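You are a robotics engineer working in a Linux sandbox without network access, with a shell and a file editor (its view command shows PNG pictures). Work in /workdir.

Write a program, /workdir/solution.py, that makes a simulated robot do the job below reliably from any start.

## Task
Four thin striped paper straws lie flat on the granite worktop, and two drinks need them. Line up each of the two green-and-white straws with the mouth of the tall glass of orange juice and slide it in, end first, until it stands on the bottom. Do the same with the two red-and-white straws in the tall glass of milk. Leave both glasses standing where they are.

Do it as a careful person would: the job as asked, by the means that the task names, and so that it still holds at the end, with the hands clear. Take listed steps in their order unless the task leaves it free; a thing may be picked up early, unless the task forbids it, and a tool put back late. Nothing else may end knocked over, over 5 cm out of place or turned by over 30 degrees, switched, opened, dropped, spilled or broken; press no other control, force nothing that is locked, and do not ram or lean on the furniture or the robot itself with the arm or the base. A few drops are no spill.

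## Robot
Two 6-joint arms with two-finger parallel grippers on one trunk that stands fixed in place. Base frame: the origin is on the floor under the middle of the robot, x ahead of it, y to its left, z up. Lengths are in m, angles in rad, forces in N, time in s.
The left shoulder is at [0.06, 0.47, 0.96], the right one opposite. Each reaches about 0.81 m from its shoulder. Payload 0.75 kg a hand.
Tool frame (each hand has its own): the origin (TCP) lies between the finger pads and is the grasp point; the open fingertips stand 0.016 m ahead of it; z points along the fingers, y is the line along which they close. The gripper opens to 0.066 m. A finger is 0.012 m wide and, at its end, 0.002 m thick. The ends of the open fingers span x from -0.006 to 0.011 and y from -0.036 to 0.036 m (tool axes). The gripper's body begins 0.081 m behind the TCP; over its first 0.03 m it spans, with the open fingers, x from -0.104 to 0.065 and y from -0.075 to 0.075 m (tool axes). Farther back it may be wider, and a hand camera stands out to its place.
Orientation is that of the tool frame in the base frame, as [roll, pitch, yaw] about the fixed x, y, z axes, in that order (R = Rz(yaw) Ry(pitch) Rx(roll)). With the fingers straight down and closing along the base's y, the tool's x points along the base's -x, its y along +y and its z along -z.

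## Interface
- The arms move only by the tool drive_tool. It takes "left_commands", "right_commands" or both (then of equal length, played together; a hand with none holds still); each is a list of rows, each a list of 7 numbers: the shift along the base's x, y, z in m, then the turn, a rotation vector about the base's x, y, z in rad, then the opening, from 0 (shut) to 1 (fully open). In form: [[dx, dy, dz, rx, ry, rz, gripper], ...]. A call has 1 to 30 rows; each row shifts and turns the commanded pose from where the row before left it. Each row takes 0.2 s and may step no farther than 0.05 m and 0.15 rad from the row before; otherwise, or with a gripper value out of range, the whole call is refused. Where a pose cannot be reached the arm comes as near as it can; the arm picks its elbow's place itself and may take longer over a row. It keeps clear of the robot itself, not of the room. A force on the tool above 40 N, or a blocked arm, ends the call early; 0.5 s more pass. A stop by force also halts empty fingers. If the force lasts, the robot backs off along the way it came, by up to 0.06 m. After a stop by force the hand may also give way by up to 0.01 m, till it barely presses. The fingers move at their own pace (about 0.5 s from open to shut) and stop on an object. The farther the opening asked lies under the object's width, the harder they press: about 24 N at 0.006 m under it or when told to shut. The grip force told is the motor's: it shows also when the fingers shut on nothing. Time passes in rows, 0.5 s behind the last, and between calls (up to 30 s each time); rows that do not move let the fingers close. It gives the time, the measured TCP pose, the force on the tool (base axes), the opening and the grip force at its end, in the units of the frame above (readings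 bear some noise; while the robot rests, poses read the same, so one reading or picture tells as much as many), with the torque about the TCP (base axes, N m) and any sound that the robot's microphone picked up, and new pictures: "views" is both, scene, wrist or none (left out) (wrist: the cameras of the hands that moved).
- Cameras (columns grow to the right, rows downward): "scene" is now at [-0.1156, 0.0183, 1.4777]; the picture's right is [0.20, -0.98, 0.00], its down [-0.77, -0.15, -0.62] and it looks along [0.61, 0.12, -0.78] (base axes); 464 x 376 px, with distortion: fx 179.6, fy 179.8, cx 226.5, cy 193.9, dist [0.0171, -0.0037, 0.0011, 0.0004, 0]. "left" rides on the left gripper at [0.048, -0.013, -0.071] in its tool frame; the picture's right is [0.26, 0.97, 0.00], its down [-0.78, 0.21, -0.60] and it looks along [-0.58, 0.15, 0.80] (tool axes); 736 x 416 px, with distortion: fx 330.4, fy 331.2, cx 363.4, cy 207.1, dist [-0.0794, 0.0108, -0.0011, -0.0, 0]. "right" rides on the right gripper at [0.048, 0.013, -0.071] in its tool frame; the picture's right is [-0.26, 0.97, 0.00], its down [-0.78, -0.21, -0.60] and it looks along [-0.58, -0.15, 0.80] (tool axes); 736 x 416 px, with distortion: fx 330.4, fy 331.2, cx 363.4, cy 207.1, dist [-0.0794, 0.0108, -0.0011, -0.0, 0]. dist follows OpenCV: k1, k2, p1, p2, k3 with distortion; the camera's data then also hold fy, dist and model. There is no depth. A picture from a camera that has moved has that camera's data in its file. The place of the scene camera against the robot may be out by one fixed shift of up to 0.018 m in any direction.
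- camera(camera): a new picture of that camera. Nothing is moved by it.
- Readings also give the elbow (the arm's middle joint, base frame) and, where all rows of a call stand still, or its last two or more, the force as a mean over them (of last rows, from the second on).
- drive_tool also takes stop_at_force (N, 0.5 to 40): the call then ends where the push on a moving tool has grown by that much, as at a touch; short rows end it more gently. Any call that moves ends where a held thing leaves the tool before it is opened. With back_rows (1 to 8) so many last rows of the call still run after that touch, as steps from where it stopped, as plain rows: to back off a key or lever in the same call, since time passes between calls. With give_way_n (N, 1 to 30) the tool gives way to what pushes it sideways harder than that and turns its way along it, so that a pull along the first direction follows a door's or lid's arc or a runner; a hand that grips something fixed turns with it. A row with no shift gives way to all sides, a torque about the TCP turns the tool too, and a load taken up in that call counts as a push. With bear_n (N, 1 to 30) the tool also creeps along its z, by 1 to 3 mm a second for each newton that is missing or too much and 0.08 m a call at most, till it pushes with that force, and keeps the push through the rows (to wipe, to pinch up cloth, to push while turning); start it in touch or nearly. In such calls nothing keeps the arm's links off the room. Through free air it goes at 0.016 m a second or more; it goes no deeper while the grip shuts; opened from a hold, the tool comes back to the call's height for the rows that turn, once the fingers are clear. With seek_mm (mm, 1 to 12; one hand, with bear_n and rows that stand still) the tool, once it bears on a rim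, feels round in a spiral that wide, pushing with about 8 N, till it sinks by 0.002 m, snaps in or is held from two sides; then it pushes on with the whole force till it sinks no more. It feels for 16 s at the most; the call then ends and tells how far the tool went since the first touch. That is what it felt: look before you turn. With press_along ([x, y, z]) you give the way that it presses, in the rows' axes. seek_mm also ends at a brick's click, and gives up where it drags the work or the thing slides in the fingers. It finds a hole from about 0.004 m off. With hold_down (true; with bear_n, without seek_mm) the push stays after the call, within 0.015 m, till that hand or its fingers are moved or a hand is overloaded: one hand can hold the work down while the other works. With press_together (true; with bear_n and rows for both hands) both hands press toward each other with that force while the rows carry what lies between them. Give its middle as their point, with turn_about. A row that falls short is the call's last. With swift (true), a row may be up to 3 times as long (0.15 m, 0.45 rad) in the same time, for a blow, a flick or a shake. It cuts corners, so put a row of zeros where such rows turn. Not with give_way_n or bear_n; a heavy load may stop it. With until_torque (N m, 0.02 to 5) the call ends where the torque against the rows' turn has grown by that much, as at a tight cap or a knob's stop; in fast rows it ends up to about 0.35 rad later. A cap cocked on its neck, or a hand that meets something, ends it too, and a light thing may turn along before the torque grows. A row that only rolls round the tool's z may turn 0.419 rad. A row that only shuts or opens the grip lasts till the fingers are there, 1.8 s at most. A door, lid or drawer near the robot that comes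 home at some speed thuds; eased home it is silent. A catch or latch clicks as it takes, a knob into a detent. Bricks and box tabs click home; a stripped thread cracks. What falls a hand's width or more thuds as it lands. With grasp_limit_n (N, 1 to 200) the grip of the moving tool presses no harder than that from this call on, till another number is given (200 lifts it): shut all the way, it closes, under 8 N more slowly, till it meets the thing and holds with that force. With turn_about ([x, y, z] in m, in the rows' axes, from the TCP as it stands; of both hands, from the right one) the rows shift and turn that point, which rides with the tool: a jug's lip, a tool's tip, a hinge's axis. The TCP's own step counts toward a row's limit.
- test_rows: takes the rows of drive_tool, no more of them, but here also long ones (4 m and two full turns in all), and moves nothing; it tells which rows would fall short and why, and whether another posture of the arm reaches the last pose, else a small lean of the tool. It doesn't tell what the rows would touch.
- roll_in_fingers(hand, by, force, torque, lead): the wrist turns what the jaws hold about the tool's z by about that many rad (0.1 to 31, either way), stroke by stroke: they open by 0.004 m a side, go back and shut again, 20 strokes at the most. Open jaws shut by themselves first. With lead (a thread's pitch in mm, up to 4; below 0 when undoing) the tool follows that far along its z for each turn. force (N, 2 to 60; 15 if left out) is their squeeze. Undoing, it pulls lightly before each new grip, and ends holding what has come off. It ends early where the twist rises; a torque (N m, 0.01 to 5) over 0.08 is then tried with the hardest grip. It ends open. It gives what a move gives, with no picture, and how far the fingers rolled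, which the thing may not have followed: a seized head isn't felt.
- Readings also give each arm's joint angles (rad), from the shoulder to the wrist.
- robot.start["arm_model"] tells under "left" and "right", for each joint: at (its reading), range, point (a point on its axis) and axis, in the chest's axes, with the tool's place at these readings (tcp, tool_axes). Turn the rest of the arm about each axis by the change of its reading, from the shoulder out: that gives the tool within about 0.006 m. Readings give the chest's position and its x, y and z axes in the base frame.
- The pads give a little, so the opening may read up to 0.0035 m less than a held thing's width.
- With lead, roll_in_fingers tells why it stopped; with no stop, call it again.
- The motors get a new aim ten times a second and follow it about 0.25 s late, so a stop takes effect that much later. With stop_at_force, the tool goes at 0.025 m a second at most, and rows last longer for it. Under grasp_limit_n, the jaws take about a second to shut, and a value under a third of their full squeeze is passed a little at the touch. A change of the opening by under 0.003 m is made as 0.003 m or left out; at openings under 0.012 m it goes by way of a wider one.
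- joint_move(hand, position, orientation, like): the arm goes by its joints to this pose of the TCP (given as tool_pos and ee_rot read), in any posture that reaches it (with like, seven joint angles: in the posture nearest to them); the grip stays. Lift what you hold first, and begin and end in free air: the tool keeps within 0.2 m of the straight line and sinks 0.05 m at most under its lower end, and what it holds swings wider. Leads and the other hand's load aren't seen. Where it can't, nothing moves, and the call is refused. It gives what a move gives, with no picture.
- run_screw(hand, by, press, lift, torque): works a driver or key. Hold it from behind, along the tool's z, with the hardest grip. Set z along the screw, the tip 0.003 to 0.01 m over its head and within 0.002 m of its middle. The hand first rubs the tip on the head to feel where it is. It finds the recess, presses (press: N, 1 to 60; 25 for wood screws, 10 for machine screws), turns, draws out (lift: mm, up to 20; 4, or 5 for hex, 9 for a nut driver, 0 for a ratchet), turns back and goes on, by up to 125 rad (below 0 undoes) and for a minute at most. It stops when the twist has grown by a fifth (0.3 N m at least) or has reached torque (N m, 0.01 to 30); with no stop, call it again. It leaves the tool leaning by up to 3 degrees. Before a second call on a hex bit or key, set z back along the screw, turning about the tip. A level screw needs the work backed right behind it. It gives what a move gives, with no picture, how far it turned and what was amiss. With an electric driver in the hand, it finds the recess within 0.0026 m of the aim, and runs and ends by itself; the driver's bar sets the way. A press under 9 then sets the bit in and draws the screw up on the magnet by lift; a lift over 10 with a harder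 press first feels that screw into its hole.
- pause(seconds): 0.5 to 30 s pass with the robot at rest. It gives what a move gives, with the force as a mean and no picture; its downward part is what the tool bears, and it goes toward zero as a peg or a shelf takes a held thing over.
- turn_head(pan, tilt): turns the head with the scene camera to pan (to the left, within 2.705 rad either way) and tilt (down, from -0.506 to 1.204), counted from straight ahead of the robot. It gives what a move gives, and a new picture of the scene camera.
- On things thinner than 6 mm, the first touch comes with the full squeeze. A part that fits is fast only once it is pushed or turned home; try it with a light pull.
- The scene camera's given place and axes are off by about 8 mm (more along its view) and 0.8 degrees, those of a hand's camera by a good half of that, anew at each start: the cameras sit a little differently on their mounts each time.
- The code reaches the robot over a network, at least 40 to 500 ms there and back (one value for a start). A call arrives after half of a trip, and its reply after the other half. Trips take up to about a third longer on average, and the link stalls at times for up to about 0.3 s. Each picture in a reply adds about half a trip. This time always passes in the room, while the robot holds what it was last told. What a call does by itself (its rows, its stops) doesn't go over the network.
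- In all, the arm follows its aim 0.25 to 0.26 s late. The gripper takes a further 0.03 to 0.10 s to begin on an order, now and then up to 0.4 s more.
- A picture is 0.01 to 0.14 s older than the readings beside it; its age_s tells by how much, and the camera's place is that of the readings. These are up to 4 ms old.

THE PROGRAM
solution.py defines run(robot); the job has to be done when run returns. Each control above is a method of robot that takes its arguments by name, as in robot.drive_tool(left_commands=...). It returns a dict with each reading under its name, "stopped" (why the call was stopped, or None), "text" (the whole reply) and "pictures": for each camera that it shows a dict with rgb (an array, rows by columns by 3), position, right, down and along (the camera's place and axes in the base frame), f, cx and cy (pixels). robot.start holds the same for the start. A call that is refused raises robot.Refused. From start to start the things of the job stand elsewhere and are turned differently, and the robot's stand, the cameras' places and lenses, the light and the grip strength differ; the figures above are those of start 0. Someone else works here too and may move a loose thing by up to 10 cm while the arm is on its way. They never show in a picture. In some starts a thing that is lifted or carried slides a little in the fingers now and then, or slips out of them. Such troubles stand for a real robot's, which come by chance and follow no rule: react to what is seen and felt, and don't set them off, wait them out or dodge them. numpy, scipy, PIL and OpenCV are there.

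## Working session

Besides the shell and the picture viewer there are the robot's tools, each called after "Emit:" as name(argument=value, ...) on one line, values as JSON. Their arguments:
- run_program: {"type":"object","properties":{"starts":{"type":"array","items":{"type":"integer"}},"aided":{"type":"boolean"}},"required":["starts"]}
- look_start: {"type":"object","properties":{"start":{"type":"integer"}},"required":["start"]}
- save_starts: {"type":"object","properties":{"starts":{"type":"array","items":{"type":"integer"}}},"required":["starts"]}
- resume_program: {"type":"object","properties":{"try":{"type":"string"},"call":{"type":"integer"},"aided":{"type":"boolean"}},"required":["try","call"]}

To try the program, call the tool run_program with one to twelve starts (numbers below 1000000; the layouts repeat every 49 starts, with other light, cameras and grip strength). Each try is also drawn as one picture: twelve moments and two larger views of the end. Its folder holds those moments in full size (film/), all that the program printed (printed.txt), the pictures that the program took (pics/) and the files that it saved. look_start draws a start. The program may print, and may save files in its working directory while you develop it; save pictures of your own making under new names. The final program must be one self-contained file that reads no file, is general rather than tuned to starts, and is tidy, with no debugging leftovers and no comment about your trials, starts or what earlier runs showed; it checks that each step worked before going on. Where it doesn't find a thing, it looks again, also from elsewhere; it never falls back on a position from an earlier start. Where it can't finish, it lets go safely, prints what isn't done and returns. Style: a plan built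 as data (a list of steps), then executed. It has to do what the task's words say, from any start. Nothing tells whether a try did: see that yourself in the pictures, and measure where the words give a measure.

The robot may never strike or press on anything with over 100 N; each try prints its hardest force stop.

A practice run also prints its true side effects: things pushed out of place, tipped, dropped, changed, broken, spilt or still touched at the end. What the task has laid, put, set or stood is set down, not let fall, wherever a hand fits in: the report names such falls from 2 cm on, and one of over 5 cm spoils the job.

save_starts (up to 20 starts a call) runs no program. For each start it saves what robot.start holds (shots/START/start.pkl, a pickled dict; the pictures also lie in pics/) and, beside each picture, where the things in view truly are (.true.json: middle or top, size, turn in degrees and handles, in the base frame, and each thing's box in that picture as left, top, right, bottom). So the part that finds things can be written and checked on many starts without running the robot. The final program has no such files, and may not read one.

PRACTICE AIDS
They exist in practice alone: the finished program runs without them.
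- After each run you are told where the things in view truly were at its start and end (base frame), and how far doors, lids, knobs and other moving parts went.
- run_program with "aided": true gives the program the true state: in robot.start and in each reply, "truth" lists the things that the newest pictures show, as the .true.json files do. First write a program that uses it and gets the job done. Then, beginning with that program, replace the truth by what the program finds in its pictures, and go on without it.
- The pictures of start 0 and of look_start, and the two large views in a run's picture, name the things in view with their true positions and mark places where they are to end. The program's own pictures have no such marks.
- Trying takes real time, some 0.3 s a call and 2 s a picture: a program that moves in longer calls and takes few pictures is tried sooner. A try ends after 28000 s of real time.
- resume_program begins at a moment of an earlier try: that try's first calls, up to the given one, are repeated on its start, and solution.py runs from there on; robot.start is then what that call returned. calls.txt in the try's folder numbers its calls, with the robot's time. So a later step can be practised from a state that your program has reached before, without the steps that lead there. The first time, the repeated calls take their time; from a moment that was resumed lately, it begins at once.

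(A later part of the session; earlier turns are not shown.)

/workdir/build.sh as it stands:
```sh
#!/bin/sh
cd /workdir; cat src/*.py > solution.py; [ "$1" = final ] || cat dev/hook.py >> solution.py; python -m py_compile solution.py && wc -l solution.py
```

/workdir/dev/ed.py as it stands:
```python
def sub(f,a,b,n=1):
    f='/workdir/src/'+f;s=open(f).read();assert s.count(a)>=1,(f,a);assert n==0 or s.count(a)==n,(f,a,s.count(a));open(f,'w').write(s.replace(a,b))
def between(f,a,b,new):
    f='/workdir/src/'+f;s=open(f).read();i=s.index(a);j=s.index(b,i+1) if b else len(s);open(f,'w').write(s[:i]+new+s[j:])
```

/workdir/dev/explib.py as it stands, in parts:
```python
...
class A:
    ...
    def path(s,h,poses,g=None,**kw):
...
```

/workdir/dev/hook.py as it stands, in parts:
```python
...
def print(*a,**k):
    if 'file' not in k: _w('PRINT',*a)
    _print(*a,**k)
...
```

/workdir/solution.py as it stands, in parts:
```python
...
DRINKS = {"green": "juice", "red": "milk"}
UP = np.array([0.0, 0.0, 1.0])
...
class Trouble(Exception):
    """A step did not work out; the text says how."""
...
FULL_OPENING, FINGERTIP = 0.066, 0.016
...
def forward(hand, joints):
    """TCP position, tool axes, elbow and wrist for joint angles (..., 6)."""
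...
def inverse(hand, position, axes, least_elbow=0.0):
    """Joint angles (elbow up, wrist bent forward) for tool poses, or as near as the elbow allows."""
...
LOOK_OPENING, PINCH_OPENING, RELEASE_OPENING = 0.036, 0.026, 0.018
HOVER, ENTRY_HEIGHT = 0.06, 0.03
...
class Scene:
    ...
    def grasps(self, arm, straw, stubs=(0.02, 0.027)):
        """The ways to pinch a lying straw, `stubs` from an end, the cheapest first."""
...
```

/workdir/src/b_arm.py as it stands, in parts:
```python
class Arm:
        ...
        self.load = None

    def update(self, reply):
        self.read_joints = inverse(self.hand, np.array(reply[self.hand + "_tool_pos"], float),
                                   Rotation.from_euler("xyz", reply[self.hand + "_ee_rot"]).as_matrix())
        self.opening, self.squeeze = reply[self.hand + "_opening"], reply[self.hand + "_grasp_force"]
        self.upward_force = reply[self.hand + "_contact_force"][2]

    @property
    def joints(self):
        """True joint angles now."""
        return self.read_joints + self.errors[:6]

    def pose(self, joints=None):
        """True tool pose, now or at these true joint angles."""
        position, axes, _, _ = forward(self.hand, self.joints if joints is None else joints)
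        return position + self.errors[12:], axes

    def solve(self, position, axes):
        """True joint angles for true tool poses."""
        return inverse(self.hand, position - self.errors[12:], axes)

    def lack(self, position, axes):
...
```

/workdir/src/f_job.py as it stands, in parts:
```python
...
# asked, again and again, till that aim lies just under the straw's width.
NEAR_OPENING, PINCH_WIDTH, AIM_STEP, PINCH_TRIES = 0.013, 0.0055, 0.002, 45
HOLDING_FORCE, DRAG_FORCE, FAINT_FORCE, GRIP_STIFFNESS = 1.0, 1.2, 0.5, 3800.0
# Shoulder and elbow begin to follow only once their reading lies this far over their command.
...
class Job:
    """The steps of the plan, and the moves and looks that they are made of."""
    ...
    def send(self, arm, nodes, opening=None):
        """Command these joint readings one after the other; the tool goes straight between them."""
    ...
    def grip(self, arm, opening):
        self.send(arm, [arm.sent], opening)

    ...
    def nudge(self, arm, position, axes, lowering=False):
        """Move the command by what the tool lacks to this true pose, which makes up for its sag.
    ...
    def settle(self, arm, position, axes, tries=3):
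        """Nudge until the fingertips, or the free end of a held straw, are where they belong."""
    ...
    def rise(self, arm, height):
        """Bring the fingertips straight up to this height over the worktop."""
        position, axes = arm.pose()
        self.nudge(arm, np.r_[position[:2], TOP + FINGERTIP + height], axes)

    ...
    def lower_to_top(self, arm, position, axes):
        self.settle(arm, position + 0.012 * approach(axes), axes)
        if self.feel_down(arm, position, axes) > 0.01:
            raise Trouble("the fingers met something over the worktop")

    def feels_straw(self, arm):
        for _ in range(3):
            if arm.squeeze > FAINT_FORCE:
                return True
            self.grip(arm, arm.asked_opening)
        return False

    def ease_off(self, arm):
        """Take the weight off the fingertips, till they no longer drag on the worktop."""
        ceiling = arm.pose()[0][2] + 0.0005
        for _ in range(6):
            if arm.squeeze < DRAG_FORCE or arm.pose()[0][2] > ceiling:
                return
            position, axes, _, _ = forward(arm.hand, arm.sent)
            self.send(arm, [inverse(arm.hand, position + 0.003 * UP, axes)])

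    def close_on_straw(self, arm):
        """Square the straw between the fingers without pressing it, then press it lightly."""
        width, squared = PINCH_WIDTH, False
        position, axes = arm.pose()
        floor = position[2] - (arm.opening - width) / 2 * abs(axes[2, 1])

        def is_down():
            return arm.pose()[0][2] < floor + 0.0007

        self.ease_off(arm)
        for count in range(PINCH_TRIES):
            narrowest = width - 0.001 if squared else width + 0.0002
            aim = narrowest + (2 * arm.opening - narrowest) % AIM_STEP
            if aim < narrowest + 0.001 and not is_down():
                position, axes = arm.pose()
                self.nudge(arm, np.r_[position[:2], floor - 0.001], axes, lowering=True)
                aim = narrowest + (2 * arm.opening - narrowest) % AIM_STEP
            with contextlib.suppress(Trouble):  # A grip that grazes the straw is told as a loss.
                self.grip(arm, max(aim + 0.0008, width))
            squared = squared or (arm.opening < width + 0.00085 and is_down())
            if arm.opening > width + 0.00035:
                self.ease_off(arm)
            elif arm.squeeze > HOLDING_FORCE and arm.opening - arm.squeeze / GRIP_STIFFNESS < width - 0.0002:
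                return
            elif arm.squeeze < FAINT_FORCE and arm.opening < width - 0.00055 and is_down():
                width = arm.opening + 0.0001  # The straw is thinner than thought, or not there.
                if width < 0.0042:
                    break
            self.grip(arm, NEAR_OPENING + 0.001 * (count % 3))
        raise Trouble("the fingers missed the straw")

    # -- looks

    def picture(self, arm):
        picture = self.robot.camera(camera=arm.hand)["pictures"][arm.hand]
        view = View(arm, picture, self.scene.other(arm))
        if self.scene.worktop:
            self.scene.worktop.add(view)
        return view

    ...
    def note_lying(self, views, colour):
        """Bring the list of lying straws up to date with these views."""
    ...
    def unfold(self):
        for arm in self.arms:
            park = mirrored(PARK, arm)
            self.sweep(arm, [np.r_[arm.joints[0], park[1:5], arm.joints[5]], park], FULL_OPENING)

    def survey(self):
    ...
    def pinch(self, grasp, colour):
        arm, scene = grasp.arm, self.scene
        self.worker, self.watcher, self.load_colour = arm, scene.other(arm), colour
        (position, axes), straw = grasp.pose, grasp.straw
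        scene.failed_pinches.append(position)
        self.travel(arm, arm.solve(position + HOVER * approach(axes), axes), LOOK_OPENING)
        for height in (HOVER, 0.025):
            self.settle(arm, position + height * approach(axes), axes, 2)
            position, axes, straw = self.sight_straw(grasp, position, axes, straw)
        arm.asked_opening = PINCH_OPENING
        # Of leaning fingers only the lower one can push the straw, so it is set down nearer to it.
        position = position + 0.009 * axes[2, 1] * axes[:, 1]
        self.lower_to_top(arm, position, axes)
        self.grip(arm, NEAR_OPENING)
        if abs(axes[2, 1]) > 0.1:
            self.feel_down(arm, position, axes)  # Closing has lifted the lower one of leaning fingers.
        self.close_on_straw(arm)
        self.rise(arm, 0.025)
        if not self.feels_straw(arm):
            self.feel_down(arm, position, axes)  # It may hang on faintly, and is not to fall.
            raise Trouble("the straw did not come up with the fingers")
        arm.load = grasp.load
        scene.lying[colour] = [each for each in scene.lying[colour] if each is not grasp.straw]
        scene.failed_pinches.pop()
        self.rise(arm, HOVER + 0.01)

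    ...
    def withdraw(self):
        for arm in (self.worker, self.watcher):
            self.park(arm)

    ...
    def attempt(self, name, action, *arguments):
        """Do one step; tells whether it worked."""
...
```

```bash
cd /workdir && cat > dev/t50.py <<'E'
import pickle,sys,glob,numpy as np,collections
rows=[]
for run in sys.argv[1:]:
  for d in sorted(glob.glob('/workdir/runs/%s_start*'%run)):
    S=pickle.load(open(d+'/ser.pkl','rb'));EV=pickle.load(open(d+'/log.pkl','rb'))[0]
    for col,k,(p,R),(p2,R2),n0,n1,ok,h in S:
        if not ok: continue
        n,kw,r=EV[n1];g=np.array(kw[h+'_commands'])[-1,-1]*66
        rows.append((d[-11:],h[0],round(g,1),r[h+'_opening']*1e3,r[h+'_grasp_force'],round(abs(R[2,1]),1)))
print(len(rows))
print([r for r in rows if r[2]<5.45])
by=collections.defaultdict(list)
for r in rows: by[r[:2]].append((round(r[3],1),r[4]))
for k,v in by.items(): print(k,collections.Counter(o for o,f in v).most_common(), np.round(np.percentile([f for o,f in v],[5,50,95]),1))
E
python dev/t50.py 036 038
```

```text
402
[('038_start22', 'r', np.float64(4.6), 4.6, 1.2, np.float64(0.3)), ('038_start22', 'r', np.float64(5.4), 5.1000000000000005, 1.3, np.float64(0.3))]
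('036_start13', 'l') [(5.5, 16), (5.3, 12), (5.7, 1)] [1.1 1.5 2.2]
('036_start13', 'r') [(5.5, 7), (5.3, 3)] [1.1 1.4 1.9]
('036_start17', 'l') [(5.3, 25), (5.6, 5)] [1.2 1.4 2.1]
('036_start17', 'r') [(5.3, 7), (5.6, 3)] [1.1 1.6 1.9]
('036_start21', 'r') [(5.4, 29), (5.1, 1)] [1.1 1.6 2.3]
('036_start21', 'l') [(5.4, 2)] [1.1 1.4 1.6]
('036_start22', 'l') [(5.3, 24), (5.5, 6)] [1.1 1.5 2. ]
('036_start22', 'r') [(5.3, 4), (5.5, 2), (5.1, 1), (4.9, 1)] [1.2 1.5 2. ]
('036_start23', 'l') [(5.3, 19), (5.6, 1)] [1.3 1.8 2.3]
('036_start23', 'r') [(5.3, 18), (5.6, 2)] [1.2 1.8 2.2]
('036_start31', 'l') [(5.3, 11), (5.6, 5)] [1.3 1.8 2.3]
('036_start31', 'r') [(5.3, 19), (5.6, 1)] [1.1 1.8 2.7]
('/036_start7', 'l') [(5.4, 20)] [1.2 1.5 2.5]
('/036_start7', 'r') [(5.4, 14), (5.7, 3)] [1.1 1.8 2.9]
('038_start21', 'r') [(5.4, 30)] [1.1 1.6 2.5]
('038_start21', 'l') [(5.4, 1), (5.7, 1)] [1.6 2.1 2.6]
('038_start22', 'l') [(5.3, 27), (5.5, 3)] [1.1 1.4 2.1]
('038_start22', 'r') [(5.5, 1), (5.7, 1), (4.6, 1), (5.1, 1)] [1.2 1.5 1.9]
('038_start27', 'l') [(5.5, 9), (5.1, 2)] [1.1 1.9 2.6]
('038_start27', 'r') [(5.5, 9), (5.1, 1)] [1.1 2.  2.4]
('038_start28', 'l') [(5.5, 3)] [1.2 1.5 2.5]
('038_start28', 'r') [(5.5, 15), (5.1, 1)] [1.1 1.5 2.2]
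('038_start31', 'l') [(5.3, 8), (5.6, 6)] [1.2 1.6 2.8]
('038_start31', 'r') [(5.3, 19), (5.6, 1)] [1.3 2.  2.5]
```

```bash
cd /workdir && python - <<'E'
import sys; sys.path.insert(0,'dev')
from ed import *
between('f_job.py','    def close_on_straw(','    # -- looks','''    def close_on_straw(self, arm):
        """Square the straw between the fingers without pressing it, then press it lightly."""
        floor, squared, faults = arm.fingertip_height, False, 0
        self.ease_off(arm)
        for count in range(PINCH_TRIES):
            narrowest = PINCH_WIDTH - 0.001 if squared else PINCH_WIDTH + 0.0002
            aim = narrowest + (2 * arm.opening - narrowest) % AIM_STEP
            with contextlib.suppress(Trouble):  # A grip that grazes the straw is told as a loss.
                self.grip(arm, max(aim + 0.0008, PINCH_WIDTH))
            spare, lifted = arm.opening - PINCH_WIDTH, arm.fingertip_height - floor
            empty = spare < -0.00055 and arm.squeeze < FAINT_FORCE
            squared = (squared or spare < 0.00085) and lifted < 0.0015 and not empty
            if spare > 0.00035:
                self.ease_off(arm)
            elif squared and arm.squeeze > max(HOLDING_FORCE, (spare + 0.0002) * GRIP_STIFFNESS):
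                return
            faults += empty or lifted > 0.0006
            if faults > PINCH_FAULTS:
                break
            self.grip(arm, NEAR_OPENING + 0.001 * (count % 3))
            if lifted > 0.0006:
                position, axes = arm.pose()
                self.nudge(arm, position - 0.002 * UP, axes, lowering=True)
        raise Trouble("the fingers missed the straw")

''')
sub('f_job.py','''NEAR_OPENING, PINCH_WIDTH, AIM_STEP, PINCH_TRIES = 0.013, 0.0055, 0.002, 45
''','''NEAR_OPENING, PINCH_WIDTH, AIM_STEP, PINCH_TRIES, PINCH_FAULTS = 0.013, 0.0055, 0.002, 45, 6
''')
sub('b_arm.py','''    def solve(self, position, axes):''','''    @property
    def fingertip_height(self):
        """Height of the lower fingertip."""
        position, axes = self.pose()
        return position[2] + FINGERTIP * axes[2, 2] - self.opening / 2 * abs(axes[2, 1])

    def solve(self, position, axes):''')
E
cat > dev/exp_grip6.py <<'E'

_SER=[];_close=Job.close_on_straw
def _series(self,arm):
    pose=arm.pose();n0=_ST['n'];ok=True
    try: _close(self,arm)
    except Trouble as t: ok=False;raise
    finally:
        _SER.append((self.load_colour,len(_SER),pose,arm.pose(),n0,_ST['n'],ok,arm.hand));_pk.dump(_SER,open('ser.pkl','wb'))
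Job.close_on_straw=_series
def _run(robot):
    job=Job(robot);job.unfold();job.survey();rnd=np.random.default_rng(1)
    for k in range(12):
        colour=list(DRINKS)[k//6]
        try:
            job.withdraw()
            job.scene.failed_pinches=[]
            gs=[g for arm in job.arms for s in job.scene.lying[colour] for g in job.scene.grasps(arm,s) if abs(g.pose[1][2,1])>(.3 if k%3 else .2) and g.cost<9]
            if not gs: print('none');continue
            g=gs[rnd.integers(len(gs))];arm=g.arm
            job.pinch(g,colour)
            if not job.feels_straw(arm): print('faint')
            p,R=g.pose
            job.settle(arm,p+.03*UP,R);job.lower_to_top(arm,p,R)
            job.scene.lying[colour].append(p+arm.load@R.T)
            job.grip(arm,LOOK_OPENING);arm.load=None;job.rise(arm,HOVER+.01)
            job.note_lying([job.picture(arm)],colour)
        except Trouble as t:
            print(k,colour,t);job.attempt('r','recover')
            if job.worker.load is not None: job.attempt('r','lay_down')
E
./build.sh; cat dev/exp_grip6.py >> solution.py
```

```text
1623 solution.py
```

Emit:
run_program(starts=[27,22,28,33], aided=true)

```text
start 27: the program ran to its end; ended at 805 s after 581 calls; force stops 0; side effects: straws straw1 broken; picture: runs/039_start27/film.png
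truly, at the start (base frame, m): paper straw middle [0.532, 0.154, 0.903], turned -176.0 degrees; glass top [0.469, 0.094, 0.914], turned -169.0 degrees; paper straw middle [0.323, 0.222, 0.903], turned 111.0 degrees; paper straw middle [0.293, -0.123, 0.903], turned 102.0 degrees; glass top [0.512, 0.003, 0.914], turned -170.0 degrees; paper straw middle [0.432, -0.281, 0.903], turned 94.0 degrees; tall glass middle [0.469, 0.094, 0.975], turned -169.0 degrees; tall glass middle [0.512, 0.003, 0.975], turned -170.0 degrees; top island storage unit drawer middle [0.502, -0.12, 0.78], slid to 0.0 (shut 0.0, open 0.475); dial middle [0.61, -0.33, 0.948], turned to 0.0 degrees (shut 0.0, open 355.0)
truly, at the end (base frame, m): paper straw middle [0.531, 0.154, 0.903], turned -177.0 degrees; glass top [0.469, 0.094, 0.914], turned -169.0 degrees; paper straw middle [0.306, 0.234, 0.903], turned 114.0 degrees; paper straw middle [0.279, -0.132, 0.902], turned 105.0 degrees; glass top [0.512, 0.003, 0.914], turned -170.0 degrees; paper straw middle [0.437, -0.297, 0.903], turned 95.0 degrees; tall glass middle [0.512, 0.003, 0.975], turned -170.0 degrees; tall glass middle [0.469, 0.094, 0.975], turned -169.0 degrees; top island storage unit drawer middle [0.502, -0.12, 0.78], slid to 0.0 (shut 0.0, open 0.475); second island storage unit drawer middle [0.502, -0.12, 0.636], slid to 0.0 (shut 0.0, open 0.475)
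truly, parts that move: top island storage unit drawer slides from 0 (shut) to 475 (open) mm: 0 at the start, 0 to 0 on the way, 0 at the end; dial turns from 0 (shut) to 355 (open) degrees: 0 at the start, 0 to 0 on the way, 0 at the end; kitchen scale tare button slides from 0 (shut) to 2 (open) mm: -0 at the start, -0 to -0 on the way, -0 at the end; right island crockery cupboard door turns from 0 (shut) to 108 (open) degrees: 0 at the start, 0 to 0 on the way, 0 at the end; peeler swivel turns from -30 (shut) to 30 (open) degrees: 18.7 at the start, 18.7 to 18.7 on the way, 18.7 at the end; second island storage unit drawer slides from 0 (shut) to 475 (open) mm: 0 at the start, 0 to 0 on the way, 0 at the end; third island storage unit drawer slides from 0 (shut) to 475 (open) mm: 0 at the start, 0 to 0 on the way, 0 at the end
0 green the fingers missed the straw
1 green the fingers missed the straw
2 green the straw is not where it was
3 green the fingers missed the straw
9 red the fingers missed the straw
11 red the straw did not come up with the fingers

start 22: the program ran to its end; ended at 646 s after 541 calls; force stops 0; side effects: none; picture: runs/039_start22/film.png
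truly, at the start (base frame, m): paper straw middle [0.48, 0.318, 0.903], turned -97.0 degrees; glass top [0.62, 0.219, 0.914], turned 106.0 degrees; paper straw middle [0.406, 0.313, 0.903], turned -94.0 degrees; paper straw middle [0.401, 0.006, 0.903], turned -69.0 degrees; glass top [0.586, 0.051, 0.914], turned -117.0 degrees; paper straw middle [0.614, -0.157, 0.903], turned 133.0 degrees; tall glass middle [0.586, 0.051, 0.975], turned -117.0 degrees; tall glass middle [0.62, 0.219, 0.975], turned 106.0 degrees; top island storage unit drawer middle [0.502, -0.07, 0.78], slid to 0.0 (shut 0.0, open 0.475); dial middle [0.61, -0.28, 0.948], turned to 0.0 degrees (shut 0.0, open 355.0); kitchen timer middle [0.61, -0.28, 0.917], turned -80.0 degrees
truly, at the end (base frame, m): paper straw middle [0.482, 0.316, 0.903], turned -97.0 degrees; glass top [0.62, 0.219, 0.914], turned 106.0 degrees; paper straw middle [0.411, 0.33, 0.903], turned -96.0 degrees; paper straw middle [0.409, 0.006, 0.903], turned -68.0 degrees; paper straw middle [0.614, -0.157, 0.903], turned 133.0 degrees; tall glass middle [0.586, 0.051, 0.975], turned -117.0 degrees; top island storage unit drawer middle [0.502, -0.07, 0.78], slid to 0.0 (shut 0.0, open 0.475); tall glass middle [0.62, 0.219, 0.975], turned 106.0 degrees; second island storage unit drawer middle [0.502, -0.07, 0.636], slid to 0.0 (shut 0.0, open 0.475); dial middle [0.61, -0.28, 0.948], turned to 0.0 degrees (shut 0.0, open 355.0); kitchen timer middle [0.61, -0.28, 0.917], turned -80.0 degrees
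truly, parts that move: top island storage unit drawer slides from 0 (shut) to 475 (open) mm: 0 at the start, 0 to 0 on the way, 0 at the end; dial turns from 0 (shut) to 355 (open) degrees: 0 at the start, 0 to 0 on the way, 0 at the end; kitchen scale tare button slides from 0 (shut) to 2 (open) mm: -0 at the start, -0 to -0 on the way, -0 at the end; second island storage unit drawer slides from 0 (shut) to 475 (open) mm: 0 at the start, 0 to 0 on the way, 0 at the end; third island storage unit drawer slides from 0 (shut) to 475 (open) mm: 0 at the start, 0 to 0 on the way, 0 at the end
3 green the straw is not where it was
4 green the fingers missed the straw

start 28: the program ran to its end; ended at 733 s after 621 calls; force stops 2, the hardest at 46 N; side effects: straws straw1 broken; straws straw7 broken; picture: runs/039_start28/film.png
truly, at the start (base frame, m): paper straw middle [0.489, 0.232, 0.903], turned -156.0 degrees; glass top [0.414, 0.089, 0.914], turned -156.0 degrees; paper straw middle [0.306, 0.191, 0.903], turned 111.0 degrees; paper straw middle [0.468, -0.005, 0.903], turned -2.0 degrees; glass top [0.616, -0.014, 0.914], turned 101.0 degrees; paper straw middle [0.478, -0.232, 0.903], turned -146.0 degrees; tall glass middle [0.414, 0.089, 0.975], turned -156.0 degrees; tall glass middle [0.616, -0.014, 0.975], turned 101.0 degrees; top island storage unit drawer middle [0.502, -0.12, 0.78], slid to 0.0 (shut 0.0, open 0.475); dial middle [0.61, -0.33, 0.948], turned to 0.0 degrees (shut 0.0, open 355.0); kitchen timer middle [0.61, -0.33, 0.917], turned -80.0 degrees
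truly, at the end (base frame, m): paper straw middle [0.488, 0.244, 0.903], turned -155.0 degrees; glass top [0.414, 0.089, 0.914], turned -156.0 degrees; paper straw middle [0.301, 0.197, 0.902], turned 103.0 degrees; paper straw middle [0.481, 0.009, 0.902], turned -9.0 degrees; glass top [0.616, -0.014, 0.914], turned 101.0 degrees; paper straw middle [0.477, -0.234, 0.903], turned -144.0 degrees; dial middle [0.61, -0.33, 0.948], turned to 0.0 degrees (shut 0.0, open 355.0); kitchen timer middle [0.61, -0.33, 0.917], turned -80.0 degrees; tall glass middle [0.616, -0.014, 0.975], turned 101.0 degrees; top island storage unit drawer middle [0.502, -0.12, 0.78], slid to 0.0 (shut 0.0, open 0.475); kitchen scale middle [0.82, -0.28, 0.909], turned -94.0 degrees; tall glass middle [0.414, 0.089, 0.975], turned -156.0 degrees; second island storage unit drawer middle [0.502, -0.12, 0.636], slid to 0.0 (shut 0.0, open 0.475); teaspoon middle [0.88, -0.04, 0.907], turned -10.0 degrees; vegetable peeler middle [0.757, 0.16, 0.943], turned -150.0 degrees
truly, parts that move: top island storage unit drawer slides from 0 (shut) to 475 (open) mm: 0 at the start, 0 to 0 on the way, 0 at the end; dial turns from 0 (shut) to 355 (open) degrees: 0 at the start, 0 to 0 on the way, 0 at the end; kitchen scale tare button slides from 0 (shut) to 2 (open) mm: -0 at the start, -0 to -0 on the way, -0 at the end; right island crockery cupboard door turns from 0 (shut) to 108 (open) degrees: 0 at the start, 0 to 0 on the way, 0 at the end; second island storage unit drawer slides from 0 (shut) to 475 (open) mm: 0 at the start, 0 to 0 on the way, 0 at the end; third island storage unit drawer slides from 0 (shut) to 475 (open) mm: 0 at the start, 0 to 0 on the way, 0 at the end
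0 green the left arm stopped: stopped in row 1 (left hand): the force on the tool passed its limit at 46 N (the readings are from after the stop); the commanded pose is now the measured one
2 green the left arm stopped: stopped in row 1 (left hand): the force on the tool passed its limit at 40 N (the readings are from after the stop); the commanded pose is now the measured one
3 green the fingers missed the straw
faint
5 green the straw is not where it was
7 red the straw did not come up with the fingers
8 red the straw did not come up with the fingers

start 33: the program ran to its end; ended at 644 s after 546 calls; force stops 0; side effects: none; picture: runs/039_start33/film.png
truly, at the start (base frame, m): paper straw middle [0.55, 0.3, 0.903], turned -90.0 degrees; glass top [0.625, 0.173, 0.914], turned -81.0 degrees; paper straw middle [0.496, 0.209, 0.903], turned 108.0 degrees; paper straw middle [0.41, 0.025, 0.903], turned -36.0 degrees; glass top [0.618, -0.005, 0.914], turned 56.0 degrees; paper straw middle [0.411, -0.17, 0.903], turned 38.0 degrees; tall glass middle [0.618, -0.005, 0.975], turned 56.0 degrees; tall glass middle [0.625, 0.173, 0.975], turned -81.0 degrees; top island storage unit drawer middle [0.552, -0.07, 0.78], slid to 0.0 (shut 0.0, open 0.475)
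truly, at the end (base frame, m): paper straw middle [0.551, 0.309, 0.903], turned -90.0 degrees; glass top [0.625, 0.173, 0.914], turned -81.0 degrees; paper straw middle [0.507, 0.215, 0.903], turned 106.0 degrees; paper straw middle [0.409, 0.032, 0.903], turned -35.0 degrees; glass top [0.618, -0.005, 0.914], turned 56.0 degrees; paper straw middle [0.416, -0.176, 0.903], turned 40.0 degrees; top island storage unit drawer middle [0.552, -0.07, 0.78], slid to 0.0 (shut 0.0, open 0.475); dial middle [0.66, -0.28, 0.948], turned to 0.0 degrees (shut 0.0, open 355.0); kitchen timer middle [0.66, -0.28, 0.917], turned -80.0 degrees; tall glass middle [0.618, -0.005, 0.975], turned 56.0 degrees; second island storage unit drawer middle [0.552, -0.07, 0.636], slid to 0.0 (shut 0.0, open 0.475)
truly, parts that move: top island storage unit drawer slides from 0 (shut) to 475 (open) mm: 0 at the start, 0 to 0 on the way, 0 at the end; dial turns from 0 (shut) to 355 (open) degrees: 0 at the start, 0 to 0 on the way, 0 at the end; kitchen scale tare button slides from 0 (shut) to 2 (open) mm: -0 at the start, -0 to -0 on the way, -0 at the end; second island storage unit drawer slides from 0 (shut) to 475 (open) mm: 0 at the start, 0 to 0 on the way, 0 at the end; third island storage unit drawer slides from 0 (shut) to 475 (open) mm: 0 at the start, 0 to 0 on the way, 0 at the end
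1 green the fingers missed the straw
2 green the fingers missed the straw
3 green the straw is not where it was
6 red the fingers missed the straw
7 red the fingers missed the straw
8 red the fingers missed the straw
10 red the fingers missed the straw
11 red the straw is not where it was
```

```bash
cd /workdir && cat > dev/t51.py <<'E'
import pickle,sys,glob,numpy as np
for d in sorted(glob.glob('/workdir/runs/%s_start*'%sys.argv[1])):
  S=pickle.load(open(d+'/ser.pkl','rb'));EV=pickle.load(open(d+'/log.pkl','rb'))[0]
  dts=[b[2]['t']-a[2]['t'] for a,b in zip(EV,EV[1:]) if 't' in a[2] and 't' in b[2]];med=np.median(dts)
  print(d[-7:],'med',round(med,2))
  for col,k,(p,R),(p2,R2),n0,n1,ok,h in S:
    out=[];r0=EV[n0][2];s=abs(R[2,1]);tip=lambda r:(r[h+'_tool_pos'][2]-r[h+'_opening']/2*s)*1e3;ev=False
    y=R[:,1]*np.sign(R[2,1]);y=y*[1,1,0];y/=np.linalg.norm(y)+1e-9
    for i in range(n0+1,n1+1):
        n,kw,r=EV[i];Rw=np.array(kw[h+'_commands']);g=Rw[-1,-1]*66;dt=r['t']-EV[i-1][2]['t'];mv=np.abs(Rw[:,:3]).sum()>1e-5
        if mv: out.append('^' if Rw[:,2].sum()>.002 and g<10 or (i==n0+1) else 'v')
        elif g<10:
            e=dt>med+.45 or r[h+'_grasp_force']>6;ev|=e
            out.append('%.1f:%.1f/%.1f(%+.1f)%s'%(g,r[h+'_opening']*1e3,r[h+'_grasp_force'],tip(r)-tip(r0),'*%.1fs'%dt if e else ''))
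    lat=(np.array(EV[n1][2][h+'_tool_pos'])-r0[h+'_tool_pos'])@y*1e3
    print(' ',h[0],k,col[0],'#%d'%n0,'z %.1f'%(p[2]*1e3-900+16*R[2,2]-r0[h+'_opening']*500*s),'rp %.0f %.0f'%(np.degrees(R[2,1]),np.degrees(R[2,0])),'lat %.1f'%lat,ok,n1-n0,' '.join(out[:int(sys.argv[2])]) if (ev or not ok) else out[-1])
E
python dev/t51.py 039 22
```

```text
start22 med 1.0
  l 0 g #47 z -0.6 rp 15 19 lat 1.4 True 31 5.5:5.3/1.4(+0.4)
  l 1 g #109 z -0.0 rp 21 -9 lat 0.8 True 9 5.5:5.3/1.7(+0.3)
  l 2 g #150 z 3.6 rp -22 -27 lat 5.0 True 16 5.5:5.3/2.4(+0.7)
  l 3 g #200 z -0.8 rp -22 9 lat -1.0 False 44 7.2:6.7/0.1(+0.6) 7.2:6.5/0.0(+1.2) v 7.4:6.5/0.0(+1.3) v 7.4:6.5/0.1(+0.4) 8.0:7.0/0.0(+0.0) 8.2:7.2/0.1(+0.4) 8.2:7.2/0.1(+0.1) 6.8:6.3/0.8(-0.1) 6.2:6.3/1.5(+0.6) ^ ^ ^ ^ v 6.8:6.3/0.1(+1.0) v 6.2:5.9/0.3(+0.6) 5.8:6.8/0.0(+0.6) v 5.5:6.5/0.6(+0.1)
  l 4 g #263 z 2.1 rp -21 -18 lat 2.4 True 21 5.8:5.5/1.3(+0.3)
  r 5 r #314 z -0.5 rp 21 9 lat -0.5 True 16 5.5:5.3/1.4(+1.4)
  r 6 r #362 z 5.4 rp -22 -27 lat 1.1 True 6 5.5:5.5/1.5(+0.1)
  l 7 r #394 z 3.5 rp 22 -19 lat 0.3 True 4 5.5:5.5/2.1(+0.6)
  l 8 r #427 z 1.5 rp -22 -9 lat 3.4 True 7 5.5:5.5/1.9(-0.0)
  r 9 r #463 z 1.9 rp -22 27 lat 2.6 True 19 5.8:5.5/1.5(+0.7)
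  r 10 r #512 z 0.4 rp 22 9 lat 2.9 True 14 5.5:5.3/1.5(+0.8)
start27 med 1.2
  l 0 g #46 z 0.5 rp -22 -0 lat 1.1 False 40 7.0:7.8/0.0(+0.0) 8.2:7.4/0.0(+0.5) 7.4:6.6/0.0(+1.1) v 6.8:7.0/0.1(+0.2) 8.2:7.4/0.0(+0.5) 7.8:7.4/0.0(+1.0) v 8.2:6.6/0.0(+0.0) 7.4:6.6/0.6(+0.9) v 8.2:7.8/0.0(+0.0) 7.4:7.0/0.4(+0.7) v 6.6:5.9/0.1(-0.1) 5.8:5.9/1.4(+0.9) ^ v 6.2:5.9/0.0(+0.2) 7.0:6.6/1.0(+0.8) v 5.8:7.4/2.1(+0.2)
  l 1 g #104 z 0.3 rp -21 9 lat 4.9 False 40 6.6:7.4/0.1(+0.2) 7.8:9.0/0.0(+0.7) v 6.6:7.0/0.0(-0.1) 8.2:7.8/0.0(+0.2) 7.0:6.2/0.4(+0.9) v 6.6:7.4/1.1(+0.2) 5.5:5.5/1.0(+1.3) v 7.0:7.0/2.1(+0.1) ^ ^ 5.8:5.5/0.5(+1.2) v 5.5:5.9/3.2(+0.3) ^ ^ ^ 7.0:7.8/0.0(+0.9) v 6.6:5.9/0.0(+0.4)
  l 2 g #164 z 1.3 rp -22 26 lat 2.3 False 36 6.6:7.4/0.0(+1.0) v 7.8:8.6/0.1(-0.1) 6.6:5.9/0.1(+1.4) v 5.6:6.6/0.8(+0.1) 6.2:5.9/0.3(+0.9) v 5.8:7.4/2.5(-0.1) ^ ^ 6.8:6.2/0.1(+1.5) v 7.8:8.6/0.4(+0.0) 6.6:5.9/0.1(+1.4) v 8.2:8.6/0.0(+0.0) 7.0:6.2/0.1(+0.9) v 6.6:6.6/2.1(-0.1) ^ ^
  l 3 g #217 z 0.6 rp 22 10 lat 4.1 True 11 5.8:5.5/1.8(+0.2)
  l 4 g #259 z 0.4 rp -21 9 lat 1.5 True 8 5.5:5.5/1.8(+1.1)
  r 5 r #298 z -1.0 rp 15 28 lat 2.1 True 5 6.2:5.5/1.1(+0.2)
  r 6 r #331 z 3.6 rp 22 -27 lat 1.9 True 18 5.5:5.5/1.7(+0.9)
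  r 7 r #378 z 1.5 rp 22 -9 lat 1.8 True 32 5.6:5.5/1.7(+1.2)
  r 8 r #439 z 1.4 rp -15 19 lat 3.8 False 37 7.8:7.0/0.1(+0.4) 7.0:6.2/0.0(+0.6) v 5.5:5.5/0.1(+0.0)*1.8s 5.6:5.1/0.6(+0.8) v 7.0:5.9/0.2(-0.1) 5.8:4.7/0.1(-0.1) 6.6:5.9/0.1(+0.1) 6.6:5.5/0.1(+0.1) 5.8:4.7/0.0(+0.1) 6.6:5.1/0.1(-0.0) 5.5:4.3/0.0(-0.1) 7.8:6.2/0.0(+0.1) 5.5:4.3/0.1(+0.1) 7.0:7.0/0.1(+0.0) 7.0:5.9/0.0(+0.0) 6.6:5.5/0.0(-0.1) 6.6:5.5/0.0(-0.1) 5.8:4.7/0.1(+0.0)
  r 9 r #496 z 1.0 rp -21 9 lat 1.1 True 24 5.5:5.5/2.5(+0.8)
  r 10 r #548 z 2.0 rp -22 27 lat 2.8 True 15 5.5:5.5/1.4(+0.3)
start28 med 1.0
  l 0 g #61 z 3.4 rp -22 -18 lat 0.6 True 26 5.5:5.5/1.4(+0.9)
  l 1 g #117 z 0.6 rp -21 9 lat -0.2 False 32 6.6:7.4/0.0(+0.3) 7.8:7.0/0.1(+0.8) v 7.8:6.6/0.1(+0.2) 7.4:7.0/0.0(+0.7) v 7.4:6.6/0.1(-0.2) 7.8:7.0/0.1(+0.5) 8.2:7.4/0.1(+1.1) v 7.8:6.2/0.0(+0.0) 5.8:6.6/0.0(+0.7) v 5.8:5.1/0.1(-0.1) 7.0:6.2/0.0(+0.9) v 6.2:5.1/0.2(+0.1) 6.8:5.9/0.1(+1.4) v
  r 2 g #169 z 3.5 rp -15 -19 lat 10.1 False 92 ^ 8.2:7.8/1.2(-0.1) ^ 7.0:6.6/0.6(-0.1) 6.6:6.2/0.2(+0.0) 5.6:5.9/0.0(+0.1)*1.6s 7.0:5.9/0.0(-0.0) 6.6:5.1/0.1(-0.0) 6.8:5.5/0.1(-0.1) 5.5:4.7/0.7(-0.2) 6.6:5.9/0.1(-0.1) 6.2:5.1/0.1(-0.1) 7.0:7.4/0.2(+0.1) 5.5:5.9/0.1(-0.2) 6.2:5.1/0.0(-0.1) 7.0:5.9/0.2(-0.2) 6.6:7.0/0.1(-0.1) 6.8:5.5/0.1(-0.1) 7.0:5.9/0.1(-0.2) 6.6:5.5/0.0(-0.2) 6.8:5.5/0.0(-0.1) 5.8:6.2/0.0(-0.1)
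  l 3 g #282 z 1.3 rp -22 27 lat 0.1 True 10 5.8:5.5/1.3(+1.4)
  r 4 r #326 z 5.7 rp 22 -27 lat 0.6 True 4 5.8:5.5/1.5(+1.1)
  r 5 r #358 z 5.7 rp 22 -27 lat 3.3 True 52 6.6:7.4/0.2(+1.0) v 7.4:8.2/0.1(+0.7) v 6.8:5.9/0.0(+0.0) 6.8:5.9/0.1(-0.2) 7.0:5.9/0.1(+0.1) 6.6:5.9/0.1(+0.0) 6.2:5.9/1.3(+0.5) ^ v 6.2:5.9/0.5(+0.8) v 5.5:5.1/0.1(+0.1)*1.8s 6.2:5.1/0.0(-0.2) 6.2:5.5/0.1(+0.3) 5.8:5.1/0.1(+0.1) 6.8:5.5/0.1(-0.1) 6.2:5.5/1.0(-0.1) 5.5:5.9/0.0(-0.1) 6.2:5.5/0.1(+0.0) 7.0:7.4/0.0(-0.1)
  r 6 r #439 z 4.0 rp 22 -18 lat 3.4 True 21 5.5:5.1/1.5(+0.3)
  r 7 r #491 z 1.6 rp -15 -10 lat 7.7 True 19 5.5:5.5/2.3(-0.0)
  r 8 r #539 z -0.3 rp -22 18 lat 2.6 True 5 5.5:5.5/1.6(+0.6)
  r 9 r #572 z -0.2 rp -22 18 lat 3.8 True 36 5.8:5.5/2.1(+0.4)
start33 med 0.9
  l 0 g #49 z -2.5 rp -15 9 lat 3.9 True 31 5.8:5.7/1.9(+1.2)
  l 1 g #113 z -0.8 rp -21 -9 lat 4.0 False 39 7.8:6.9/0.1(+0.3) 8.0:7.2/0.1(+0.5) 7.0:8.1/0.1(+1.1) v 7.6:6.6/0.2(+0.3) 8.0:7.2/0.1(+1.4) v 7.8:6.9/0.1(+0.2) 6.8:7.8/0.2(+1.6) v 7.4:7.2/1.2(+0.3) ^ 8.4:7.5/0.0(+1.5) v 7.0:6.0/0.0(+0.3) 6.6:6.0/0.1(+1.4) v 5.8:6.3/0.0(+0.1) 6.2:5.4/0.2(+2.0) v 8.0:8.1/2.4(+0.1) ^
  l 2 g #171 z 0.3 rp 22 -9 lat 3.5 False 35 8.0:8.7/0.1(+0.2) 7.4:6.9/0.0(+1.4) v 8.4:7.2/0.1(+0.1) 6.8:6.3/0.0(+1.8) v 7.2:6.6/2.1(+0.1) ^ ^ 8.4:7.5/0.0(+1.1) v 7.6:6.9/0.1(+0.4) 8.0:7.2/0.0(+0.9) v 8.4:7.2/0.0(+0.0) 6.8:6.3/0.0(+1.7) v 8.0:7.8/1.1(+0.0) 7.8:6.9/0.0(+1.2) v 7.6:8.4/0.0(-0.1) 7.4:6.6/0.2(+1.3)
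  l 3 g #231 z 0.2 rp -22 10 lat -0.6 True 7 5.8:5.4/1.1(+0.8)
  l 4 g #269 z 0.3 rp 22 18 lat 1.1 True 8 5.6:5.4/1.2(+0.3)
  r 5 r #305 z 1.3 rp -22 -9 lat 1.1 False 33 8.2:7.5/0.2(+0.2) 7.4:6.6/0.1(+1.0) v 8.0:6.9/0.0(+0.2) 8.2:7.5/0.0(+0.9) v 8.0:6.3/0.1(-0.1) 5.8:5.4/0.8(+1.5) v 7.6:8.1/0.0(-0.0) 6.6:6.0/0.1(+1.3) v 6.0:5.7/0.1(+0.0) 7.0:6.0/0.9(+1.2) v 6.2:7.5/0.2(+0.1) 6.4:7.2/0.0(+1.3) v 7.0:7.8/0.0(+0.2) 5.5:5.1/1.4(+1.5)
  r 6 r #357 z 4.9 rp -22 -27 lat 0.2 False 35 6.6:6.0/0.7(+0.5) 6.6:5.7/0.4(+1.7) v 7.8:8.4/0.1(+0.2) 7.0:6.0/0.0(+1.6) v 8.0:7.5/0.5(+0.3) 8.4:7.5/0.0(+1.4) v 8.4:7.5/0.1(+0.1) 6.8:6.0/0.1(+1.2) v 7.2:6.0/0.0(-0.2) 5.6:5.1/0.4(+2.1) v 6.8:5.4/0.1(-0.1) 7.2:6.3/0.1(+1.3) v 5.6:7.5/2.8(-0.2) ^ ^ 6.6:5.7/0.2(+1.7)
  l 7 r #410 z 3.3 rp -22 -27 lat 2.3 False 36 7.4:6.6/0.5(+0.2) 6.6:6.0/0.1(+1.7) v 7.8:7.5/1.5(-0.1) ^ 8.2:7.2/0.0(+1.4) v 7.2:8.4/0.3(+0.2) 8.4:7.5/0.0(+1.5) v 7.0:5.7/0.1(+0.1) 6.0:5.4/0.8(+1.6) v 8.4:6.9/0.1(+0.1) 8.2:7.5/0.1(+1.9) v 6.8:6.6/2.7(+0.1) ^ ^ 7.8:6.9/0.0(+1.0) v 7.0:6.0/0.0(-0.0)
  r 8 r #466 z 1.2 rp -15 10 lat 1.8 True 10 5.6:5.4/2.0(+1.3)
  r 9 r #507 z 1.9 rp -21 19 lat 2.3 False 33 8.0:7.2/0.3(+0.2) 8.0:7.2/0.0(+1.1) v 7.6:6.6/0.1(+0.1) 7.0:6.6/0.2(+1.3) v 8.4:9.3/0.1(+0.0) 8.4:7.8/0.1(+1.4) v 8.2:9.0/0.1(-0.3) 7.4:6.9/0.0(+1.1) v 7.0:6.0/0.1(+0.0) 6.2:7.2/0.1(+1.2) v 7.2:6.9/1.1(-0.1) 6.4:6.0/0.0(+1.6) v 6.8:6.3/0.6(-0.2) 6.0:5.4/0.4(+1.4)
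```

```bash
cd /workdir && cat dev/closings.py; cat dev/t43.py; cat > dev/t52.py <<'E'
import pickle,sys,glob,numpy as np,collections
from scipy.spatial.transform import Rotation as Ro
rows=[]
for d in sorted(glob.glob('/workdir/runs/03[4-9]_start*'))+sorted(glob.glob('/workdir/runs/04*_start*')):
    try: EV=pickle.load(open(d+'/log.pkl','rb'))[0]
    except Exception: continue
    L=[]
    for i in range(1,len(EV)):
        n,kw,r=EV[i]
        if n!='drive_tool' or 't' not in EV[i-1][2]: continue
        h=[x.split('_')[0] for x in kw if x.endswith('commands')][0];R=np.array(kw[h+'_commands']);q=EV[i-1][2]
        if h+'_opening' not in q: continue
        if len(R)==1 and np.abs(R[:,:6]).sum()<1e-5 and R[0,6]*66<10 and 9<q[h+'_opening']*1e3<17:
            A=Ro.from_euler('xyz',r[h+'_ee_rot']).as_matrix()
            L.append([d[14:],i,R[0,6]*66,q[h+'_opening']*1e3,r[h+'_opening']*1e3,r[h+'_grasp_force'],r['t']-q['t'],abs(A[2,1]),q[h+'_contact_force'][2],q[h+'_grasp_force']])
    if not L: continue
    med=np.median([l[6] for l in L])
    for l in L: l[6]-=med
    rows+=L
pickle.dump(rows,open('/tmp/closings.pkl','wb'))
print(len(rows))
ev=[r for r in rows if r[6]>.42 or r[5]>5]
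for r in ev: print(r[0],r[1],'ask %.1f from %.1f -> %.1f/%.1f dt+%.2f roll %.2f F0 %.0f f0 %.1f'%tuple(r[2:]))
A=np.array([r[2:] for r in rows])
for lo,hi in ((0,5.45),(5.45,5.55),(5.55,5.7),(5.7,5.9),(5.9,6.1),(6.1,6.3),(6.3,6.7),(6.7,10)):
    m=(A[:,0]>=lo)&(A[:,0]<hi);c=m&(A[:,2]<5.8)&(A[:,3]>.5);e=m&((A[:,4]>.42)|(A[:,3]>5))
    print(lo,hi,m.sum(),'contact',c.sum(),'held',(c&(A[:,3]>1)).sum(),'events',e.sum())
E
python dev/t52.py | tail -70
```

```text
import re,sys,glob
for f in sorted(glob.glob('/workdir/runs/%s_start%s/dev.txt'%(sys.argv[1],sys.argv[2] if len(sys.argv)>2 else '*'))):
    L=open(f).read().split('\n');print(f.split('/')[-2])
    for i,l in enumerate(L):
        if 'CLOSE_ON_STRAW' in l:
            t=[x for x in L[i-4:i] if 'touch at' in x];out=[];z=None;last=None;end=''
            y=[re.search(r'op ([\d.]+)/([\d.]+)/([\d.]+)',m) for m in L[i-5:i]];y=[(float(r[2]),r[3]) for r in y if r];y=y[-1] if y else None
            for m in L[i+1:]:
                if 'PRINT' in m: end=m.split(':',1)[1][-60:-40] if 'left the tool' in m else m.split(':',1)[1][:40]
                if 'REPLY' in m: continue
                if ' #' not in m and 'miss' not in m or 'PRINT' in m: break
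                r=re.search(r'#(\d+) (\w) p \[(.*?)\].*F (\S+) op ([\d.]+)/([\d.]+)/([\d.]+)',m)
                if r and float(r[5])>=10: y=float(r[6]),r[7]
                if r and float(r[5])<10:
                    if z and float(r[3].split()[2])>float(z[2])+.003 and '^' not in out: out.append('^')
                    a=float(r[5]);pre=''
                    if y: pre='[%.1f%s>%.1f]'%(y[0],'' if float(y[1])<.5 else '/'+y[1],2*(y[0]+round((a+12)/2-y[0]))-12);y=None
                    out.append(('%s:'%r[5] if r[5]!=last else '')+pre+'%s/%s'%(r[6],r[7]));z=z or (r[1],r[2],r[3].split()[2],r[4]);last=r[5]
            if z: print('  ',' '.join(z),'T%.1f'%(1e3*float(t[-1].split()[-1])) if t else '','n%d'%len(out),' '.join(out[-int(sys.argv[3]) if len(sys.argv)>3 else -9:]),end)
import pickle,sys,glob,numpy as np,collections,os
tot=collections.Counter()
for d in sorted(glob.glob('/workdir/runs/0*_start*')):
    if not os.path.exists(d+'/log.pkl') or not (sys.argv[1]<=d.split('/')[-1][:3]<=sys.argv[2]): continue
    try: EV=pickle.load(open(d+'/log.pkl','rb'))[0]
    except Exception as e: continue
    last={};prev=None;X=[];k=0
    for i,(n,kw,r) in enumerate(EV):
        if 't' not in r: prev=None;k=0;continue
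        if n=='drive_tool':
            h=[x for x in kw if x.endswith('commands')][0].split('_')[0];R=np.array(kw[h+'_commands']);g=round(R[-1,-1]*66,1)
            if prev and abs(R[:,:6]).max()==0 and last.get(h,0)>=11.9 and 0<g<8 and len(R)==1:
                k+=1;X.append((k,i,last[h],g,r['t']-prev['t'],prev[h+'_opening']*1e3,prev[h+'_grasp_force'],r[h+'_opening']*1e3,r[h+'_grasp_force'],'lim' if 'grasp_limit_n' in kw else ''))
            last[h]=g
        prev=r
    if not X: continue
    med=np.median([x[4] for x in X])
    for x in X: tot[d.split('/')[-1][:3],min(x[0],3)]+=1
    ev=[x for x in X if med+3>x[4]>med+.45 or x[8]>8]
    if ev: print(d[-11:],'med %.1f'%med,' | '.join('k%d #%d %s>%s %.1fs %.1f/%.1f>%.1f/%.1f%s'%x for x in ev[:6]))
print(tot)
11467
034_start13 116 ask 5.6 from 12.5 -> 5.5/1.0 dt+0.50 roll 0.00 F0 -1 f0 0.0
034_start17 618 ask 5.8 from 13.6 -> 5.3/0.1 dt+0.70 roll 0.05 F0 -1 f0 0.5
034_start31 1246 ask 7.2 from 13.3 -> 7.0/0.0 dt+0.50 roll 0.02 F0 -1 f0 0.1
035_start13 84 ask 5.6 from 13.4 -> 4.8/0.0 dt+0.60 roll 0.01 F0 4 f0 1.6
035_start13 197 ask 7.2 from 13.2 -> 6.4/0.0 dt+0.50 roll 0.01 F0 12 f0 0.0
035_start21 144 ask 5.8 from 13.5 -> 6.7/0.0 dt+0.50 roll 0.04 F0 -5 f0 0.1
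035_start22 1008 ask 5.8 from 13.5 -> 5.3/1.0 dt+0.50 roll 0.06 F0 -2 f0 0.1
035_start31 118 ask 6.0 from 13.6 -> 6.6/0.2 dt+0.80 roll 0.26 F0 9 f0 1.2
035_start31 584 ask 6.0 from 13.6 -> 6.6/0.2 dt+0.70 roll 0.01 F0 -1 f0 0.5
035_start7 651 ask 5.8 from 13.5 -> 5.1/0.3 dt+0.60 roll 0.02 F0 4 f0 1.6
035_start7 1306 ask 5.8 from 13.5 -> 4.5/20.1 dt+0.10 roll 0.26 F0 7 f0 0.4
036_start17 771 ask 6.6 from 13.9 -> 6.2/0.1 dt+0.50 roll 0.01 F0 1 f0 0.1
036_start22 914 ask 6.6 from 12.9 -> 6.1/0.0 dt+0.50 roll 0.36 F0 1 f0 0.1
036_start22 948 ask 6.4 from 14.8 -> 6.1/1.0 dt+0.50 roll 0.36 F0 0 f0 0.0
036_start7 789 ask 6.4 from 13.8 -> 7.5/0.1 dt+0.50 roll 0.02 F0 -1 f0 0.1
037_start21 148 ask 7.0 from 15.1 -> 6.2/0.0 dt+0.50 roll 0.26 F0 -6 f0 0.0
038_start21 128 ask 7.8 from 13.5 -> 7.0/0.6 dt+0.50 roll 0.04 F0 13 f0 0.3
038_start21 421 ask 5.5 from 14.3 -> 5.4/2.6 dt+0.60 roll 0.27 F0 15 f0 0.1
038_start27 393 ask 5.5 from 13.3 -> 5.5/0.1 dt+2.40 roll 0.39 F0 24 f0 0.0
039_start27 445 ask 5.5 from 13.3 -> 5.5/0.1 dt+0.60 roll 0.31 F0 13 f0 0.0
039_start28 178 ask 5.6 from 14.4 -> 5.9/0.0 dt+0.60 roll 0.23 F0 9 f0 0.0
039_start28 380 ask 5.5 from 13.3 -> 5.1/0.1 dt+0.80 roll 0.41 F0 9 f0 0.0
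0 5.45 557 contact 107 held 74 events 0
5.45 5.55 397 contact 249 held 237 events 4
5.55 5.7 904 contact 655 held 445 events 3
5.7 5.9 950 contact 495 held 286 events 5
5.9 6.1 994 contact 328 held 127 events 2
6.1 6.3 905 contact 142 held 22 events 0
6.3 6.7 1991 contact 33 held 3 events 4
6.7 10 4769 contact 0 held 0 events 4
```

```bash
cd /workdir && python - <<'E'
import sys; sys.path.insert(0,'dev')
from ed import *
between('f_job.py','    def ease_off(','    # -- looks','''    def raise_command(self, arm, height):
        position, axes, _, _ = forward(arm.hand, arm.sent)
        self.send(arm, [inverse(arm.hand, position + height * UP, axes)])

    def ease_off(self, arm):
        """Take the weight off the fingertips, till they no longer drag on the worktop."""
        ceiling = arm.pose()[0][2] + 0.0005
        for _ in range(6):
            if arm.squeeze < DRAG_FORCE or arm.pose()[0][2] > ceiling:
                return
            self.raise_command(arm, 0.003)

    def close_on_straw(self, arm):
        """Square the straw between the fingers without pressing it, then press it lightly.

        Leaning fingers wedge the straw while one of them drags, so they are kept just off the worktop.
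        """
        floor, leaning = arm.fingertip_height, abs(arm.pose()[1][2, 1]) > LEANING
        squared, dragging, faults = False, False, 0
        self.ease_off(arm)
        for count in range(PINCH_TRIES):
            narrowest = PINCH_WIDTH - 0.001 if squared and not dragging else PINCH_WIDTH + 0.0002
            aim = narrowest + (2 * arm.opening - narrowest) % AIM_STEP
            with contextlib.suppress(Trouble):  # A grip that grazes the straw is told as a loss.
                self.grip(arm, min(max(aim + 0.0008, PINCH_WIDTH), arm.opening - 0.0032))
            spare, lifted = arm.opening - PINCH_WIDTH, arm.fingertip_height - floor
            empty = spare < -0.00055 and arm.squeeze < FAINT_FORCE
            dragging, too_high = leaning and lifted < 0.0002, lifted > 0.0014
            squared = (squared or (spare < 0.00085 and not dragging)) and not empty
            if spare > 0.00035:
                self.ease_off(arm)
            elif lifted < 0.0018 and arm.squeeze > max(HOLDING_FORCE, (spare + 0.0002) * GRIP_STIFFNESS):
                return
            faults += empty or too_high
            if faults > PINCH_FAULTS:
                break
            self.grip(arm, LEANING_OPENING + 0.0005 * (count % 3) if leaning else NEAR_OPENING + 0.001 * (count % 3))
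            if too_high:
                position, axes = arm.pose()
                self.nudge(arm, position - 0.002 * UP, axes, lowering=True)
                dragging = True
            elif dragging:
                self.raise_command(arm, 0.0015)
        raise Trouble("the fingers missed the straw")

''')
sub('f_job.py','''HOLDING_FORCE, DRAG''','''LEANING, LEANING_OPENING = 0.1, 0.0105
HOLDING_FORCE, DRAG''')
sub('f_job.py','''if abs(axes[2, 1]) > 0.1:''','''if abs(axes[2, 1]) > LEANING:''')
sub('f_job.py','45, 6','45, 8')
E
./build.sh; cat dev/exp_grip6.py >> solution.py
```

```text
1635 solution.py
```

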